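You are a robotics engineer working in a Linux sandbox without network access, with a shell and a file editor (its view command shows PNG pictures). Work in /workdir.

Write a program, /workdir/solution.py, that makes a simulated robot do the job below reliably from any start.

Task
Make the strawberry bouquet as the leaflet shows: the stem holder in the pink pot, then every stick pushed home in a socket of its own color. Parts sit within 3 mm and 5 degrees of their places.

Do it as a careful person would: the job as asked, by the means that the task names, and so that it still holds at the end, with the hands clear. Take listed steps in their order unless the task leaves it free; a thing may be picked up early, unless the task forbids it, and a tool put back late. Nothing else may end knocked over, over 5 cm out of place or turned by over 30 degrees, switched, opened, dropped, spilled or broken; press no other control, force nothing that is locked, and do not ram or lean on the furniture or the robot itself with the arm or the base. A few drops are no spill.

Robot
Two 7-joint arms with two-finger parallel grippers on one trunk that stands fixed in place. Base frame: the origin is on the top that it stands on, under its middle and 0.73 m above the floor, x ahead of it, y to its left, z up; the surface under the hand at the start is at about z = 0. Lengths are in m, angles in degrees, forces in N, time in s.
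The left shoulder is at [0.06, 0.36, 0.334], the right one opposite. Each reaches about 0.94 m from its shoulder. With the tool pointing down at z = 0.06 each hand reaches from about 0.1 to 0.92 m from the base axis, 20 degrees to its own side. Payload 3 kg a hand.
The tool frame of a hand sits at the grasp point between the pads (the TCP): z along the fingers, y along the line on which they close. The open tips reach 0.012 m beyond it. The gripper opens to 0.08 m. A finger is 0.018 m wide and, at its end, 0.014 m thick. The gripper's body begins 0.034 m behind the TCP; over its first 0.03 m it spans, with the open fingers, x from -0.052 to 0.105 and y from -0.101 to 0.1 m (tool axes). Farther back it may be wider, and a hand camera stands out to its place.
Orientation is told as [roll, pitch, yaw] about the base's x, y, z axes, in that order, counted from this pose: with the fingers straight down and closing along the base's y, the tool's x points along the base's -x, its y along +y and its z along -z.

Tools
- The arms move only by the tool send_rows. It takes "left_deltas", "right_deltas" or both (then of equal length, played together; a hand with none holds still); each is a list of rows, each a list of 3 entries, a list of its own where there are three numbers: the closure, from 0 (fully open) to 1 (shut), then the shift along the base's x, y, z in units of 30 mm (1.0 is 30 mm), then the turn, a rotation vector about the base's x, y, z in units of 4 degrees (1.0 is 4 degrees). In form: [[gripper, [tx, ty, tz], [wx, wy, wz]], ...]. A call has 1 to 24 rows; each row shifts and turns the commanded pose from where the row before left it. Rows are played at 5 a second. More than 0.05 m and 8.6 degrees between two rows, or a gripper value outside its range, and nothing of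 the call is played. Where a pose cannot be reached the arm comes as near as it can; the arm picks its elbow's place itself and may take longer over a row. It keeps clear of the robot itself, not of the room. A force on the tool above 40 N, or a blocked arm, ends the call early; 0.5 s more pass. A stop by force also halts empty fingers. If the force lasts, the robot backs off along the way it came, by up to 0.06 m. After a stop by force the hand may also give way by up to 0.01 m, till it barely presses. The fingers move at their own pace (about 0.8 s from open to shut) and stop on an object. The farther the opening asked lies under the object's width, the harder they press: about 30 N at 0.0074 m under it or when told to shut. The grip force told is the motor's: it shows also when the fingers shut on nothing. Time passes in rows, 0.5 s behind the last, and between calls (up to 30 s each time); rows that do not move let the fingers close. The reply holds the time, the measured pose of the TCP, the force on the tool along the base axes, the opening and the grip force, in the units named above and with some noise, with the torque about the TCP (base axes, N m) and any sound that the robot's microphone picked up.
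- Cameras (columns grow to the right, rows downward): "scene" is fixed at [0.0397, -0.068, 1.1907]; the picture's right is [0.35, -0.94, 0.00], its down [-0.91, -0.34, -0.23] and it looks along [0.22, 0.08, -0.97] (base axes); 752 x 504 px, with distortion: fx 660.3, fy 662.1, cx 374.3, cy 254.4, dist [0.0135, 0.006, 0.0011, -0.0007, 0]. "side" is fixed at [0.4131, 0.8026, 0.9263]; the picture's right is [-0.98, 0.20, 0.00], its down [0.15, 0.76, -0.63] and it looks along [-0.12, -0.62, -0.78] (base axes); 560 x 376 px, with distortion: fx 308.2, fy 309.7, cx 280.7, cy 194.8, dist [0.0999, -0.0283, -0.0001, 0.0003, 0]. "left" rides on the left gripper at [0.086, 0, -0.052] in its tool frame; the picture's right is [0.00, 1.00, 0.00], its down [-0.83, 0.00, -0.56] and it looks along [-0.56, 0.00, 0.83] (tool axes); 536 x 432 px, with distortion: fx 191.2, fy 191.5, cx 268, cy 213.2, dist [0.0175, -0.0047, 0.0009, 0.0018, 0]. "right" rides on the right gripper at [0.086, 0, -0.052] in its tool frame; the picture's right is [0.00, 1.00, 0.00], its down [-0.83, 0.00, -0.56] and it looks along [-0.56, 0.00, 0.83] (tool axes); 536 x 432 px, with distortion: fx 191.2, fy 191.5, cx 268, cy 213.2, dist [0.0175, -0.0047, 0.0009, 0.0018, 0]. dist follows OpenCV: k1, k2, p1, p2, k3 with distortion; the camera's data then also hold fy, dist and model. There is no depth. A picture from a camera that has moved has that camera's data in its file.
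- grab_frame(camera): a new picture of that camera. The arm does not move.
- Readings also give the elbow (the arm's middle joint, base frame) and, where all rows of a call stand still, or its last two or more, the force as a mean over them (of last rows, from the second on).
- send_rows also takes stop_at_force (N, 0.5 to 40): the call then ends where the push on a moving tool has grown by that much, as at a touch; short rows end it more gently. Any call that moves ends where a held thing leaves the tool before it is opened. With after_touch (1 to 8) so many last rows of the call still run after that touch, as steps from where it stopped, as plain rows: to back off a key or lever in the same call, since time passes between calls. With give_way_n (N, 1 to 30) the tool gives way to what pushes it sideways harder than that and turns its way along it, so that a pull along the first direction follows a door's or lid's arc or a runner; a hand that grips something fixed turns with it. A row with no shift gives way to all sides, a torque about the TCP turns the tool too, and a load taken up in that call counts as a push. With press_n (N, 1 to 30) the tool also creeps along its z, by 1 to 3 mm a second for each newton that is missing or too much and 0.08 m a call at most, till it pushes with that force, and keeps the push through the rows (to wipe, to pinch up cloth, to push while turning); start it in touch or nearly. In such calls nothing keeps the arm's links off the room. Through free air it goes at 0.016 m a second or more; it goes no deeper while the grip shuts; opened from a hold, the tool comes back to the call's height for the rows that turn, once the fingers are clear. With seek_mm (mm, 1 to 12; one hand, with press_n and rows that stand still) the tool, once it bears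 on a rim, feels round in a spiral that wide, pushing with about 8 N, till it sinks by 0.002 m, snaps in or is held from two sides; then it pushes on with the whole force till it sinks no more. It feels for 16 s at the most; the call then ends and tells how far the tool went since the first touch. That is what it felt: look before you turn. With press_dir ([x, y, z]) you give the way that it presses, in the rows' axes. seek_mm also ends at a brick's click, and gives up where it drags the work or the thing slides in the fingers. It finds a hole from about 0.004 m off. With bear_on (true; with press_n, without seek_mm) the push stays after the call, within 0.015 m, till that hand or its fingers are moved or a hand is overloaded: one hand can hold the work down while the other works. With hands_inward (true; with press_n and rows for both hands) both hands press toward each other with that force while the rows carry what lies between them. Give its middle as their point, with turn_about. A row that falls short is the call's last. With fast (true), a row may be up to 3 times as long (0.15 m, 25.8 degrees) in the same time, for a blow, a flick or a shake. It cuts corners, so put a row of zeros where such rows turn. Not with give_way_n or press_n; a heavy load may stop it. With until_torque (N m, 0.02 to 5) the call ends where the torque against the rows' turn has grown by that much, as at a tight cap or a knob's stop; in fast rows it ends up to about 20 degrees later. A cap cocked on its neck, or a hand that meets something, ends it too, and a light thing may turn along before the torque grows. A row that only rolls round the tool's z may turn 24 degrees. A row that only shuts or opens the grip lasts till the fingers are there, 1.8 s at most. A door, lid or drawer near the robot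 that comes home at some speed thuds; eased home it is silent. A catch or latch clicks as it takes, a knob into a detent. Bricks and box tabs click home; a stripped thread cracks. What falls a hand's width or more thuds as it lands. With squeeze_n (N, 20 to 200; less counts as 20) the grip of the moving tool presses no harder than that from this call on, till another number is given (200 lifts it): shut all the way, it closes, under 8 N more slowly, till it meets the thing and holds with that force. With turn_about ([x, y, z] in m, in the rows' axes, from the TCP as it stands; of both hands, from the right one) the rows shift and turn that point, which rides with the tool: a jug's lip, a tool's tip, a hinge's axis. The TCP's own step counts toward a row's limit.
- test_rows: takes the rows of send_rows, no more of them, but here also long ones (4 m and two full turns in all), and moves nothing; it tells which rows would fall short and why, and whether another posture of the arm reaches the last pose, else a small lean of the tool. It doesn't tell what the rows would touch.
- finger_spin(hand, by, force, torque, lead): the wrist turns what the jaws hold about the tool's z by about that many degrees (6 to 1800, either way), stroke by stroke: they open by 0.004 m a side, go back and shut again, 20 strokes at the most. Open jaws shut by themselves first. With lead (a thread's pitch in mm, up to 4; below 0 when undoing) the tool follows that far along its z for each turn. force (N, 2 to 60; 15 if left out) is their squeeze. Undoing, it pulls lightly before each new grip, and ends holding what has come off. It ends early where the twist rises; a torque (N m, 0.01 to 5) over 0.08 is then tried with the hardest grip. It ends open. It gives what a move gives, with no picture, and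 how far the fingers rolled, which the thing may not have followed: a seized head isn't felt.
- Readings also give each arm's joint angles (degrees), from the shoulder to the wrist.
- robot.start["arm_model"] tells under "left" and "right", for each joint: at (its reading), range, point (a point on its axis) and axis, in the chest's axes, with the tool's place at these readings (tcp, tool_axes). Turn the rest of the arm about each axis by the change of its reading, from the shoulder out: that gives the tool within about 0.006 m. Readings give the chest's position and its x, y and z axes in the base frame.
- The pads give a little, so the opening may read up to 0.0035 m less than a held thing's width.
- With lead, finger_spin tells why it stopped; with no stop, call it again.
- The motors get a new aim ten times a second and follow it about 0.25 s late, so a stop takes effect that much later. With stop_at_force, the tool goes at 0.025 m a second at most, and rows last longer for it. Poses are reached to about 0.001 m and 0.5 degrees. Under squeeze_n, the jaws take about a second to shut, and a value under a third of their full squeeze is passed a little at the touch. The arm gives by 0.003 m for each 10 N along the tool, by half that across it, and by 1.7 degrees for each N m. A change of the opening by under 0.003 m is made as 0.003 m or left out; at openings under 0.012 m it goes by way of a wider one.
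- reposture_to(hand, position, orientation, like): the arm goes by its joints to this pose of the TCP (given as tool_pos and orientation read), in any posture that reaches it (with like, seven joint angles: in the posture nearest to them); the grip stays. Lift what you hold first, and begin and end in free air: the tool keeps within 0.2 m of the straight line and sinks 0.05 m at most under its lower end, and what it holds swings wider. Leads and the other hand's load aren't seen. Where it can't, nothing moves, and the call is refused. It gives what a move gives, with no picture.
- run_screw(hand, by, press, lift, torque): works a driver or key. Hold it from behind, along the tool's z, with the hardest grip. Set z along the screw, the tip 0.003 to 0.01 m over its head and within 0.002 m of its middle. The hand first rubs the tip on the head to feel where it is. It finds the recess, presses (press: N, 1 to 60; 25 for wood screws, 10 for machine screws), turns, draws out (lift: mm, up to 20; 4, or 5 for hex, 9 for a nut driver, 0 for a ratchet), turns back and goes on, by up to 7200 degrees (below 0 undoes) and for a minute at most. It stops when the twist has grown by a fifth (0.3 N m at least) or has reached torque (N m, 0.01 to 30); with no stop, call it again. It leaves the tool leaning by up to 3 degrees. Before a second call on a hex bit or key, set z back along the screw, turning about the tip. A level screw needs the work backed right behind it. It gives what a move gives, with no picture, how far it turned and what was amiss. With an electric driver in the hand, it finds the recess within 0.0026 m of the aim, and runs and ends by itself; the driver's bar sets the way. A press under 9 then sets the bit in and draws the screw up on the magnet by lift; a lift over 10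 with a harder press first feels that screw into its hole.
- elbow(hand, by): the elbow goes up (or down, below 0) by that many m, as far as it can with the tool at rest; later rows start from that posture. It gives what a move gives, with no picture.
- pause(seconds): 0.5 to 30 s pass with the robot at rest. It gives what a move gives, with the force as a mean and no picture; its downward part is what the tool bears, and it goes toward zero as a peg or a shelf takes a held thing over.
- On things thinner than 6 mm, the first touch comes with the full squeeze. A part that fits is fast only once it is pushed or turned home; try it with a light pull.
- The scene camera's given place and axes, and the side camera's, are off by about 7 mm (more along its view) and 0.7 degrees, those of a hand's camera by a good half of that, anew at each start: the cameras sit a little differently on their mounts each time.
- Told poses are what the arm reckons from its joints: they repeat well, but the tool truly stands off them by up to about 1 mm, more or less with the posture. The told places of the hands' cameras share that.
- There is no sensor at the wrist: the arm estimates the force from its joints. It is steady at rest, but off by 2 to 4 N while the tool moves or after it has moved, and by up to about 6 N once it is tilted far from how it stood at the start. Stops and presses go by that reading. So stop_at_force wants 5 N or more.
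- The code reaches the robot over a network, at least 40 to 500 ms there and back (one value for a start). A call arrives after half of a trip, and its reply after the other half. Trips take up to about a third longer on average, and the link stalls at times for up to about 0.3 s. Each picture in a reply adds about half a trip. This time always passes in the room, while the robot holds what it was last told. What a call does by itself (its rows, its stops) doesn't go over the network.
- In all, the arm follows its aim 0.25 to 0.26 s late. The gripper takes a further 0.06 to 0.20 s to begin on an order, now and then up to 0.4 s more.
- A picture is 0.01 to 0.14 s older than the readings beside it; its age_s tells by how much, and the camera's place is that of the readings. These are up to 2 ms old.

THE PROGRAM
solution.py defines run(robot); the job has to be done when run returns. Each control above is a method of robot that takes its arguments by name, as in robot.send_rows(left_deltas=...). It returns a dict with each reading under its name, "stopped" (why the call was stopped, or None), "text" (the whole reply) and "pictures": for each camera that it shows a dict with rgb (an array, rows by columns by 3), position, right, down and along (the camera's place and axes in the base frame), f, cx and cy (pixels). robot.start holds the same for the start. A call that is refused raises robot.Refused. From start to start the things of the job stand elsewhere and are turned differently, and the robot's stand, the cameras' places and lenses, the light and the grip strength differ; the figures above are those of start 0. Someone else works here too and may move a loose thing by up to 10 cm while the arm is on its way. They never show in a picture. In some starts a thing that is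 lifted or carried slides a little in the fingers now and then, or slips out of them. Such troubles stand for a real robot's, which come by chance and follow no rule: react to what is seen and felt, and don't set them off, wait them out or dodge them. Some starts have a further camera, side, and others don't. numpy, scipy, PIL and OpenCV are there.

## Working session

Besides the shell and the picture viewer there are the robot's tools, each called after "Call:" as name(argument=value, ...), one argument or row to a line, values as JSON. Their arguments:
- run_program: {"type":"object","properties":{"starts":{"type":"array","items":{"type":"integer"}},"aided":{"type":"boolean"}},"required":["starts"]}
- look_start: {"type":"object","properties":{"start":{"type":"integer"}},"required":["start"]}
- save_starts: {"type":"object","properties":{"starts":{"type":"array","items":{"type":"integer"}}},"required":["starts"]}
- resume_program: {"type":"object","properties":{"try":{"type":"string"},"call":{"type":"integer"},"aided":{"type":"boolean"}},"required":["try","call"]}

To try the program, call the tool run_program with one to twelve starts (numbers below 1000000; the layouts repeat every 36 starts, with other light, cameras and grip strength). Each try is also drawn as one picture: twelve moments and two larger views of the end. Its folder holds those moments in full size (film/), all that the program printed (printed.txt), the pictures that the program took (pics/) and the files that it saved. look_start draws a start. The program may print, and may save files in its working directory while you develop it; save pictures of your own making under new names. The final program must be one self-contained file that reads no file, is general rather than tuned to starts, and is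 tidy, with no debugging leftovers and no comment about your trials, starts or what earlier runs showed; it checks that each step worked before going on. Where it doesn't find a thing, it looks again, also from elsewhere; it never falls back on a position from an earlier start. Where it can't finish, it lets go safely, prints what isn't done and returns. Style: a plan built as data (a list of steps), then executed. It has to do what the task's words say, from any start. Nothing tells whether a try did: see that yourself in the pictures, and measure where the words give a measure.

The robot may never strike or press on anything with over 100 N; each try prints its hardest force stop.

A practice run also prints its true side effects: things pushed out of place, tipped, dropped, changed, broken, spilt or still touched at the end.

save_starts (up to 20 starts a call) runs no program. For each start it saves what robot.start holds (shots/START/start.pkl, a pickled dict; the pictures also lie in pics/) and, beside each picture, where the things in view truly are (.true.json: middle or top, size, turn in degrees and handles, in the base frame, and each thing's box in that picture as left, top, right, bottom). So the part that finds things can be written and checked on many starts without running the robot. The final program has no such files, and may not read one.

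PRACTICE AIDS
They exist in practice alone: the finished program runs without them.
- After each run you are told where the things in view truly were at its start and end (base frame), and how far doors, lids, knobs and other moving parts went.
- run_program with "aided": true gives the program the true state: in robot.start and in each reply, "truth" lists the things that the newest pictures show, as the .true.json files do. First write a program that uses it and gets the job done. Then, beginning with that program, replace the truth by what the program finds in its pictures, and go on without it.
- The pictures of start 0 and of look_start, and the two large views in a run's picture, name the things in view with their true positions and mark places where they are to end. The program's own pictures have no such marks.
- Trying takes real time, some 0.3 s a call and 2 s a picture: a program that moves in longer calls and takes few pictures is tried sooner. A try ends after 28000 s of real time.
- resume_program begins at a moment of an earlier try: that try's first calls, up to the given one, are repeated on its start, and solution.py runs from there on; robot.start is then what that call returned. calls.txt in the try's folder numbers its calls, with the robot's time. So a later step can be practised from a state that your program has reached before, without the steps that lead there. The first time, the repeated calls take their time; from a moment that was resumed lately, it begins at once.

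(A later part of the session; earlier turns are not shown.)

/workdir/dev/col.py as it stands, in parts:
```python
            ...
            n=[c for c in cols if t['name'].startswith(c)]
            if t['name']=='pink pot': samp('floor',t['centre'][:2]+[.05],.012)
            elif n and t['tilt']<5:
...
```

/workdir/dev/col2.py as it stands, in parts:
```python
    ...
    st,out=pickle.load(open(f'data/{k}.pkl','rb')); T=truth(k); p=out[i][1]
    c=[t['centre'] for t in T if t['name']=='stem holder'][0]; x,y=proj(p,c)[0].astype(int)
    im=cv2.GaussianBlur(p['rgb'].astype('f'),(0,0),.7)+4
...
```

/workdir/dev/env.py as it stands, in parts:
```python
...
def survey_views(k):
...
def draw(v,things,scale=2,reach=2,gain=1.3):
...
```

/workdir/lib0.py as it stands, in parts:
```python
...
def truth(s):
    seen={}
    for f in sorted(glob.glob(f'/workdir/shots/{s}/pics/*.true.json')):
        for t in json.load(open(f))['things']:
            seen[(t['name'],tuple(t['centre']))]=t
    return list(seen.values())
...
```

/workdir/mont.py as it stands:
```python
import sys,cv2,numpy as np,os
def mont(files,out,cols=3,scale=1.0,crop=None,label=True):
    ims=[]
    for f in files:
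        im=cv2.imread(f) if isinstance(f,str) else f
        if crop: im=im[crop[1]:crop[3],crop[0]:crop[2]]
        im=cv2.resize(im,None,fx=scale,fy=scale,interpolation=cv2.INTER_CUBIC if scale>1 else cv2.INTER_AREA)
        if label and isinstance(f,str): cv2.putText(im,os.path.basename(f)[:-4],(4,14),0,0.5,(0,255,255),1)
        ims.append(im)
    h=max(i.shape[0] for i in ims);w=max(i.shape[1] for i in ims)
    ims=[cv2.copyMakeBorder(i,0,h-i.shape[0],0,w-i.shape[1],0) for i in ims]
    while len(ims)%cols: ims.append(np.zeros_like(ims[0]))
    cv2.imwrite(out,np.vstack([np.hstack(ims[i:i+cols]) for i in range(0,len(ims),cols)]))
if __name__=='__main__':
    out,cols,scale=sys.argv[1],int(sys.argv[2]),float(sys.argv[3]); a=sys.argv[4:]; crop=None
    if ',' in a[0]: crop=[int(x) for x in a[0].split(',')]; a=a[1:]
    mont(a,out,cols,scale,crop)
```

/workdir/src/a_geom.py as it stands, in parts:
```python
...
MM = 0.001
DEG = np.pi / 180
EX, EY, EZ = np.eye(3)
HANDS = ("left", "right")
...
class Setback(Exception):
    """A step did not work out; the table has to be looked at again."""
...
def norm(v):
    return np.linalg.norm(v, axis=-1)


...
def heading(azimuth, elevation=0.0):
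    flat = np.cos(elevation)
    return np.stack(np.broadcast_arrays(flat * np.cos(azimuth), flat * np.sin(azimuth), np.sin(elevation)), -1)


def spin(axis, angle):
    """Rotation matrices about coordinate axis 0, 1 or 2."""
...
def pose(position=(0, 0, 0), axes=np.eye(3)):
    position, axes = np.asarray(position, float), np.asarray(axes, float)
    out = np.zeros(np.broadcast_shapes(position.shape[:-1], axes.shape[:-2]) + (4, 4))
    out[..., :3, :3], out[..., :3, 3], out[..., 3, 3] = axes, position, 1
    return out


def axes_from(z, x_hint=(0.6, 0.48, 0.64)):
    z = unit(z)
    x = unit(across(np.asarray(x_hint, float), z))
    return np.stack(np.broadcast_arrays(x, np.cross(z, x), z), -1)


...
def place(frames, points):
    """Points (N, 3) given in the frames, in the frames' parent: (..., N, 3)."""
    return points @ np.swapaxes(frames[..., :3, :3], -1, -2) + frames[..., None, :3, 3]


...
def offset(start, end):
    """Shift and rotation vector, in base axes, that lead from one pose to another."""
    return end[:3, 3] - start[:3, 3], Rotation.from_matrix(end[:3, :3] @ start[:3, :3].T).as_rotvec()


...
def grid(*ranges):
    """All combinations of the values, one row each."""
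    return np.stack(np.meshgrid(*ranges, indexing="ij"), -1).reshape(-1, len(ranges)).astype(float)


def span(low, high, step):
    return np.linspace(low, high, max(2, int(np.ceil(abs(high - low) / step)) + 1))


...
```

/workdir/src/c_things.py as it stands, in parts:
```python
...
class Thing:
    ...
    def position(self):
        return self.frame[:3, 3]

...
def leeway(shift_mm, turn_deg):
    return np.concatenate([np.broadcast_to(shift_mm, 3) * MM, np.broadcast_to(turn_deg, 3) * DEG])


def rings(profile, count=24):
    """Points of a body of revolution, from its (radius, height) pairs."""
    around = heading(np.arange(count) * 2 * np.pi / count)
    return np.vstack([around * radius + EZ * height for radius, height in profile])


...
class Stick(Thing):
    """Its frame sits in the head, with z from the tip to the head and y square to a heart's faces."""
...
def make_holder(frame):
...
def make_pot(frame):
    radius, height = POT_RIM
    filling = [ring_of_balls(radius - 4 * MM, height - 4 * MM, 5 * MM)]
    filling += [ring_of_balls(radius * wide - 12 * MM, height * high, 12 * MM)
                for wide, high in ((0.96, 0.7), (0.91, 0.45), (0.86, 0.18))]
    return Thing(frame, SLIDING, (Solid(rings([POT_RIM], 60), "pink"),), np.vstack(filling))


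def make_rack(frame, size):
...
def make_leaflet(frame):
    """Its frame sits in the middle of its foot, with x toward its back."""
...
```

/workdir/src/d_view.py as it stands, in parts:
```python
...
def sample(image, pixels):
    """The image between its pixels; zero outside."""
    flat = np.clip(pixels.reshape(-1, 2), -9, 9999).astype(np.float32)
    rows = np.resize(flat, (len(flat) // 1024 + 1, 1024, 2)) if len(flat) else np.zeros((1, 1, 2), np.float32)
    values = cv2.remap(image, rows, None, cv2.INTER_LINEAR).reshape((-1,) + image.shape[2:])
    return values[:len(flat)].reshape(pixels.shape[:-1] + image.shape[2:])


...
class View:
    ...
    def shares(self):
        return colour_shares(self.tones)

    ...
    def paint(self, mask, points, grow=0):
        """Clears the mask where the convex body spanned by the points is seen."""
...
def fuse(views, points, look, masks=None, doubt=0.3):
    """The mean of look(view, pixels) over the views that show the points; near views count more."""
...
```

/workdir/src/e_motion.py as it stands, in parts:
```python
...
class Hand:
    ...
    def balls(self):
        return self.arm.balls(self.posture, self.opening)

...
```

View /workdir/v/a.png

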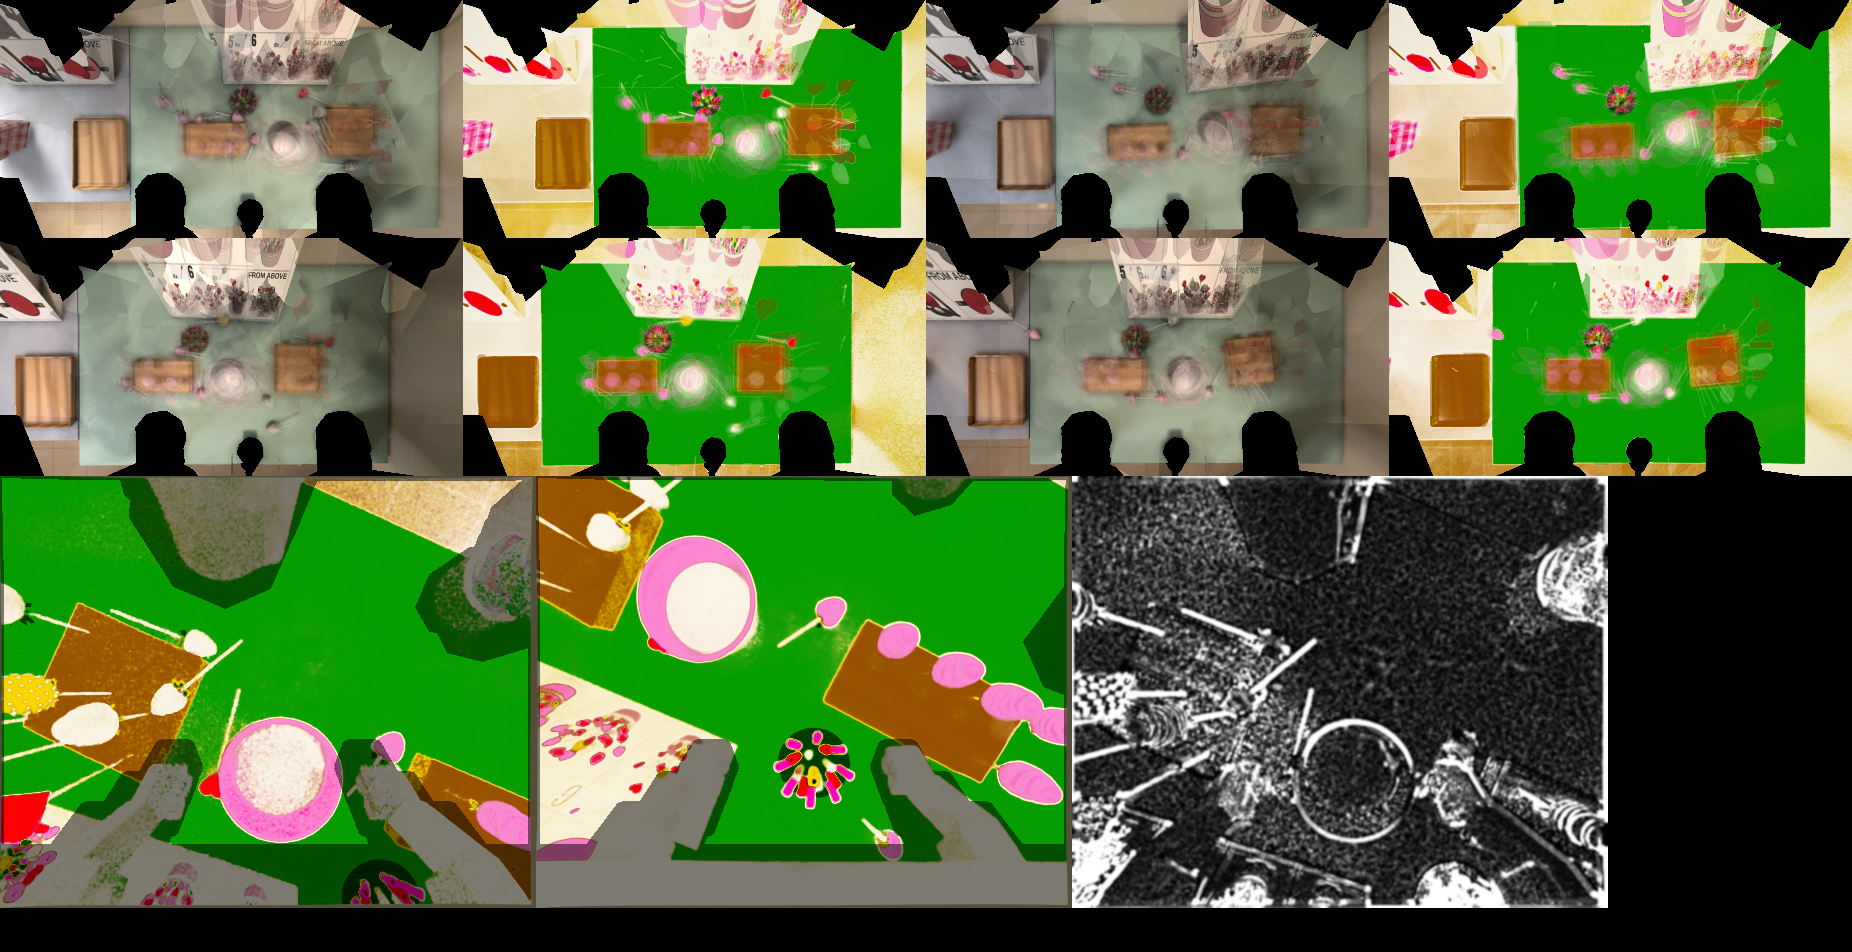

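```bash
cd /workdir && git init -q 2>/dev/null; mv src/e_motion.py src/f_motion.py; cat > src/e_find.py <<'E'
# ---------------------------------------------------------------------------- finding the things

CELL = 4 * MM
FLOOR_PLAN = np.stack(np.meshgrid(np.arange(0, 0.9, CELL), np.arange(-0.9, 0.9, CELL), [0], indexing="ij"), -1)[:, :, 0]


def layer(views, height, colours, masks=None, plan=FLOOR_PLAN):
    """A map of how much the views agree on each of the colours at this height."""
    shades = [SHADE[colour] for colour in colours]
    return fuse(views, plan + EZ * height, lambda view, pixels: sample(view.shares[..., shades], pixels)
                .reshape(pixels.shape[:-1] + (-1,)), masks).astype(np.float32)


def contrast(image, inside, outside):
    """The image's mean over one stencil less its mean over another, at every place."""
    return cv2.filter2D(image, -1, (inside / inside.sum() - outside / outside.sum()).astype(np.float32),
                        borderType=cv2.BORDER_CONSTANT)


def match(image, stencils, reach, yaws, allowed):
    """Where, and how turned, stencils(x, y) give the most contrast: (contrast, frame)."""
    cells = np.arange(-int(reach / CELL), int(reach / CELL) + 1) * CELL
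    x, y = np.meshgrid(cells, cells, indexing="ij")
    best = (-1, None)
    for yaw in yaws:
        scores = contrast(image, *stencils(x * np.cos(yaw) + y * np.sin(yaw), y * np.cos(yaw) - x * np.sin(yaw))) * allowed
        cell = np.unravel_index(np.argmax(scores), scores.shape)
        if scores[cell] > best[0]:
            best = (scores[cell], pose(FLOOR_PLAN[cell], spin(2, yaw)))
    return best


def band(x, y, inner, outer):
    return (np.hypot(x, y) >= inner) & (np.hypot(x, y) < outer)


def green_extent(views):
    """How far the table's green is seen to reach: (right, left, front)."""
    green = cv2.morphologyEx((layer(views, 0, ["table"])[..., 0] > 0.3).astype(np.uint8), cv2.MORPH_OPEN, np.ones((7, 7)))
    xs, ys = FLOOR_PLAN[green.sum(1) > 12, 0, 0], FLOOR_PLAN[0, green.sum(0) > 12, 1]
    if len(xs) == 0 or len(ys) == 0:
        raise Setback("the table is not in sight")
    return ys.min(), ys.max(), xs.max()


class Table:
    """What is known of the table: the walls to its right and front, and the things on it."""

    def __init__(self, right, left, front):
        self.right, self.left, self.front = right, left, front
        self.pot = self.holder = None
        self.racks, self.leaflets, self.sticks = [], [], []

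    def inside(self, points, front=0.0):
        return (points[..., 1] > self.right) & (points[..., 1] < self.left) & (points[..., 0] < self.front - front)

    def fixed_gap(self, points):
        return np.min([points[..., 2], points[..., 1] - self.right, self.front - points[..., 0]], 0)

    def things(self):
        return [self.pot, self.holder] + self.racks + self.leaflets + self.sticks

    def obstacles(self, *ignored):
        return np.vstack([thing.balls() for thing in self.things() if thing not in ignored])

    @property
    def seated(self):
        return (norm((self.holder.position - self.pot.position)[:2]) < 8 * MM
                and abs(self.holder.position[2] - HOLDER_SEAT) < 3 * MM)

    def mouth(self, socket):
        return self.holder.frame @ SOCKETS[socket][1]

    def home(self, socket):
        """The frame of a stick that is pushed home in the socket."""
        return self.mouth(socket) @ pose(EZ * (SOCKETS[socket][0].length - SOCKET_DEPTH))


def find_furniture(table, views):
    """The pot, the racks and the leaflet."""
    on_table = table.inside(FLOOR_PLAN)
    radius, height = POT_RIM
    score, frame = match(layer(views, height, ["pink"])[..., 0], lambda x, y: (
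        band(x, y, radius - 10 * MM, radius), band(x, y, radius + 4 * MM, radius + 14 * MM)), 0.09, [0], on_table)
    if score < 0.12:
        raise Setback("the pot is not in sight")
    table.pot = make_pot(frame)

    wood = layer(views, RACK_HEIGHT, ["wood"])[..., 0]
    for size in RACK_SIZES:
        def block(x, y):
            beyond = np.maximum(np.abs(x) - size[0] / 2, np.abs(y) - size[1] / 2)
            return beyond < 0, (beyond > 0) & (beyond < 0.02)
        score, frame = match(wood, block, 0.17, np.arange(-90, 90, 3) * DEG, on_table)
        if score < 0.25:
            raise Setback("a rack is not in sight")
        table.racks.append(make_rack(frame, size))

    def foot(x, y):
        beyond = np.abs(y) - LEAFLET_WIDTH / 2
        return ((x > -0.008) & (x < 0) & (beyond < 0)) | ((np.abs(x) < 0.02) & (beyond > 0) & (beyond < 0.04)), \
            (x > 0) & (x < 0.03) & (beyond < 0)
    score, frame = match(layer(views, 0, ["table"])[..., 0], foot, 0.26, np.arange(-40, 41, 2) * DEG,
                         table.inside(FLOOR_PLAN, front=0.08) & (FLOOR_PLAN[..., 0] > 0.3))
    if score < 0.3:
        raise Setback("the leaflet is not in sight")
    table.leaflets.append(make_leaflet(frame))


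def find_holder(table, views):
    """The holder, on the table or in the pot."""
    _, frame = match(layer(views, 5 * MM, ["leaf"])[..., 0], lambda x, y: (
        band(x, y, 0, HOLDER_RADIUS), band(x, y, HOLDER_RADIUS, 0.07)), 0.075, [0], table.inside(FLOOR_PLAN))
    spots = np.vstack([place(mouth, np.outer([-4 * MM, -14 * MM], EZ)) for _, mouth in SOCKETS])
    shades = np.repeat([SHADE[kind.socket_colour] for kind, _ in SOCKETS], 2)
    x, y, yaw = grid(span(-6, 6, 3) * MM, span(-6, 6, 3) * MM, np.arange(-45, 45, 2) * DEG).T
    frames = np.vstack([pose(middle + np.outer(x, EX) + np.outer(y, EY), spin(2, yaw))
                        for middle in (frame[:3, 3], table.pot.position + EZ * HOLDER_SEAT)])
    votes = fuse(views, place(frames, spots), lambda view, pixels: sample(view.shares, pixels))
    scores = votes[:, np.arange(len(spots)), shades].mean(1)
    if scores.max() < 0.15:
        raise Setback("the stem holder is not in sight")
    table.holder = make_holder(frames[np.argmax(scores)])


def head_votes(views, masks, sticks):
    """How much of each stick's head shows in its colour."""
    spots = np.array([place(stick.frame, stick.head[:, :3].mean(0) + 0.7 * stick.solids[0].points[
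        np.linspace(0, len(stick.solids[0].points) - 1, 20).astype(int)]) for stick in sticks])
    shades = np.array([SHADE[stick.kind.colour] for stick in sticks])
    votes = fuse(views, spots, lambda view, pixels: sample(view.shares, pixels), masks)
    return votes[np.arange(len(sticks)), :, shades].mean(1)


def shaft_votes(views, masks, kind, head, axes):
    """How much a shaft shows behind the head, for each direction."""
    spots = head - axes[:, None] * span(28 * MM, kind.length - 4 * MM, 8 * MM)[:, None]
    votes = fuse(views, spots, lambda view, pixels: sample(view.ridges, pixels), masks)
    return np.sort(votes, 1)[:, :int(0.85 * votes.shape[1])].mean(1)


def guess_stick(views, masks, kind, head):
    """The stick that best fits a head at this place."""
    count = 6000
    axes = heading(np.arange(count) * np.pi * (3 - 5 ** 0.5), np.arcsin(np.linspace(-0.65, 1, count)))
    axes = axes[head[2] - axes[:, 2] * kind.length > -6 * MM]
    near = sorted(range(len(views)), key=lambda i: norm(views[i].frame[:3, 3] - head))[:9]
    axis = axes[np.argmax(shaft_votes([views[i] for i in near], [masks[i] for i in near], kind, head, axes))]
    stick = Stick(kind, pose(head, axes_from(axis)))
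    if kind.flat:
        turned = [Stick(kind, stick.frame @ pose(axes=spin(2, roll))) for roll in np.arange(0, 180, 10) * DEG]
        stick = turned[np.argmax(head_votes(views, masks, turned))]
    return stick


def find_sticks(table, views):
    """All sticks that can be seen, wherever they are."""
    masks = [view.open.copy() for view in views]
    for view, mask in zip(views, masks):
        view.paint(mask, table.pot.position + rings([POT_RIM, (0.05, 0)]), 2)
        view.paint(mask, place(table.leaflets[0].frame, table.leaflets[0].solids[0].points), 2)
        for solid in table.holder.solids[1:]:
            view.paint(mask, place(table.holder.frame, solid.points), 1)

    near_table = (FLOOR_PLAN[0, :, 1] > table.right) & (FLOOR_PLAN[0, :, 1] < table.left + 0.15)
    plan = FLOOR_PLAN[FLOOR_PLAN[:, 0, 0] < table.front][:, near_table]
    heights = np.arange(6, 160, 8) * MM
    x, y = np.meshgrid(*[np.arange(-8, 9) * CELL] * 2)
    maps = [layer(views, height, [kind.colour for kind in KINDS], masks, plan) for height in heights]
    guesses = []
    for index, kind in enumerate(KINDS):
        size = 11 * MM if kind.flat else 15 * MM
        scores = np.array([contrast(one[..., index], band(x, y, 0, size), band(x, y, 0.022, 0.032)) + cv2.blur(one[..., index], (5, 5))
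                           for one in maps]) / 2
        peaks = np.argwhere((scores == ndimage.maximum_filter(scores, (5, 7, 7))) & (scores > 0.15))
        for level, row, column in sorted(peaks, key=lambda peak: -scores[tuple(peak)])[:kind.count + 4]:
            stick = guess_stick(views, masks, kind, plan[row, column] + EZ * heights[level])
            fit([stick], [view for view in views if norm(view.frame[:3, 3] - stick.position) < 0.5], (4, 2.5, 1.5))
            guesses.append(stick)
    for socket, (kind, _) in enumerate(SOCKETS if table.seated else []):
        guesses.append(Stick(kind, table.home(socket)))
        guesses[-1].socket = socket

    while guesses:
        scores = head_votes(views, masks, guesses) * [
            0.8 if stick.socket is not None else shaft_votes(views, masks, stick.kind, stick.position, stick.axis[None])[0]
            for stick in guesses]
        if scores.max() < 0.12:
            break
        best = guesses[np.argmax(scores)]
        best.score = scores.max()
        table.sticks.append(best)
        for view, mask in zip(views, masks):
            view.paint(mask, place(best.frame, best.solids[0].points), 1)
        complete = sum(stick.kind is best.kind for stick in table.sticks) == best.kind.count
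        table.rest = getattr(table, "rest", []) + [(s.kind.name, c) for s, c in zip(guesses, scores) if complete and s.kind is best.kind and norm(s.position - best.position) > 0.018]
        guesses = [stick for stick in guesses if norm(stick.position - best.position) > 0.018
                   and not (complete and stick.kind is best.kind)]
    for stick in table.sticks:
        stick.racked = stick.socket is None and stick.axis[2] > 0.98 and stick.tip[2] < RACK_HEIGHT - 10 * MM


def read_table(views, calibrate):
    """A model of the table from the pictures of a survey; the cameras are trued up on the way."""
    table = Table(*green_extent(views))
    cameras = list({view.camera: None for view in views}) if calibrate else []
    find_furniture(table, views)
    things = [table.pot] + table.racks + table.leaflets
    fit(things, views, (7, 5, 3, 2), things + cameras)
    find_holder(table, views)
    fit([table.holder], views, (3, 2, 1.5))
    find_sticks(table, views)
    fit(table.things(), views, (2, 1.5), table.things() + cameras + [view.wobble for view in views])
    return table


E
cat > dev/t_find.py <<'E'
exec(open('/workdir/dev/env.py').read())
def compare(k,T):
    TT=truth(k%36); out=[]
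    for name,t in(('pink pot',T.pot),('stem holder',T.holder)):
        c=[x for x in TT if x['name']==name][0]; out.append('%s %s'%(name[:4],np.round((t.position-c['centre'])[:2]*1e3,1)))
    out.append('yaw %.1f'%((np.degrees(np.arctan2(T.holder.frame[1,0],T.holder.frame[0,0]))-c['yaw']+45)%90-45))
    E=[]
    for x in TT:
        if 'skewer' in x['name'] or 'heart' in x['name']:
            S=[s for s in T.sticks if x['name'].startswith(s.kind.name)]
            D=[s.tip+s.axis*x['size'][2]/2-x['centre'] for s in S]
            if not S: out.append('MISSING '+x['name']); continue
            i=np.argmin(norm(np.array(D))); tilt=np.degrees(np.arccos(S[i].axis[2]))
            E.append(list(D[i]*1e3)+[tilt-x['tilt'],D[i]@S[i].axis*1e3])
            if norm(D[i])>.003 or abs(tilt-x['tilt'])>3: out.append('BAD %s %s %s tilt %.0f/%d'%(x['name'][:5],x['centre'],np.round(D[i]*1e3),tilt,x['tilt']))
    E=np.array(E); print(k,len(T.sticks),'minscore %.2f'%min(s.score for s in T.sticks),'rest %.2f'%max([0]+[c for n,c in T.rest]),'med',np.round(np.median(E,0),1),'sd',np.round(E.std(0),1),*out)
if __name__=='__main__':
  for k in map(int,sys.argv[1:]):
    st,V,cams,_=survey_views(k); t=time.time()
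    try: T=read_table(V,True)
    except Setback as e: print(k,e); continue
    compare(k,T); print('    %.1fs'%(time.time()-t),[np.round(np.concatenate(offset(pose(),cams[h].frame))/leeway(1,1),1).tolist() for h in HANDS],'walls %.3f %.3f %.3f'%(T.right,T.left,T.front),'leaflet',T.leaflets[0].position)
    pickle.dump(dict(walls=(T.right,T.left,T.front),pot=T.pot.frame,holder=T.holder.frame,racks=[r.frame for r in T.racks],leaflet=T.leaflets[0].frame,sticks=[(KINDS.index(s.kind),s.frame,s.racked) for s in T.sticks],cams={h:cams[h].frame for h in HANDS},wobble=[v.wobble.frame for v in V]),open(f'/workdir/data/T{k}.pkl','wb'))
  mont([draw(V[i],T.things(),1.7) for i in(4,6,9,10)],'/workdir/v/a.png',2)
E
python3 dev/t_find.py 5 2
```

```text
5 17 minscore 0.31 rest 0.36 med [ 0.4  2.   0.7  0.1 -0.2] sd [ 1.   7.3  2.6 12.5  4.5] pink [-0.1  1.4] stem [0.9 1.6] yaw 0.0 BAD white [0.27, -0.449, 0.077] [ 0.  3. -6.] tilt 1/1 BAD pink  [0.255, 0.238, 0.063] [  1. -26.   6.] tilt 50/1 BAD pink  [0.259, 0.18, 0.063] [1. 4. 1.] tilt 5/1 BAD pink  [0.259, 0.119, 0.063] [-3.  1.  1.] tilt 5/1 BAD pink  [0.26, 0.057, 0.063] [ 1.  4. -3.] tilt 7/1
    7.7s [[0.9, 1.0, 2.1, -0.5, -0.4, 0.4], [-0.5, -2.5, 12.4, -0.1, -0.6, 0.3]] walls -0.760 0.488 0.748 leaflet [ 0.507 -0.253  0.   ]
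2 17 minscore 0.29 rest 0.38 med [-0.5  1.2  0.7 -0.  -1. ] sd [20.2 25.3 14.3 27.8 21.1] pink [0.2 1. ] stem [0.  0.5] yaw 0.3 BAD white [0.272, -0.451, 0.077] [-71.  99. -54.] tilt 99/2 BAD pink  [0.389, 0.083, 0.012] [1. 2. 1.] tilt 78/81 BAD pink  [0.33, 0.05, 0.063] [28.  1.  8.] tilt 55/1
    7.2s [[2.1, 5.6, -1.8, 0.3, -0.3, 0.1], [0.4, 3.3, 4.3, -0.1, -0.7, -0.4]] walls -0.752 0.480 0.740 leaflet [ 0.517 -0.104  0.   ]
```

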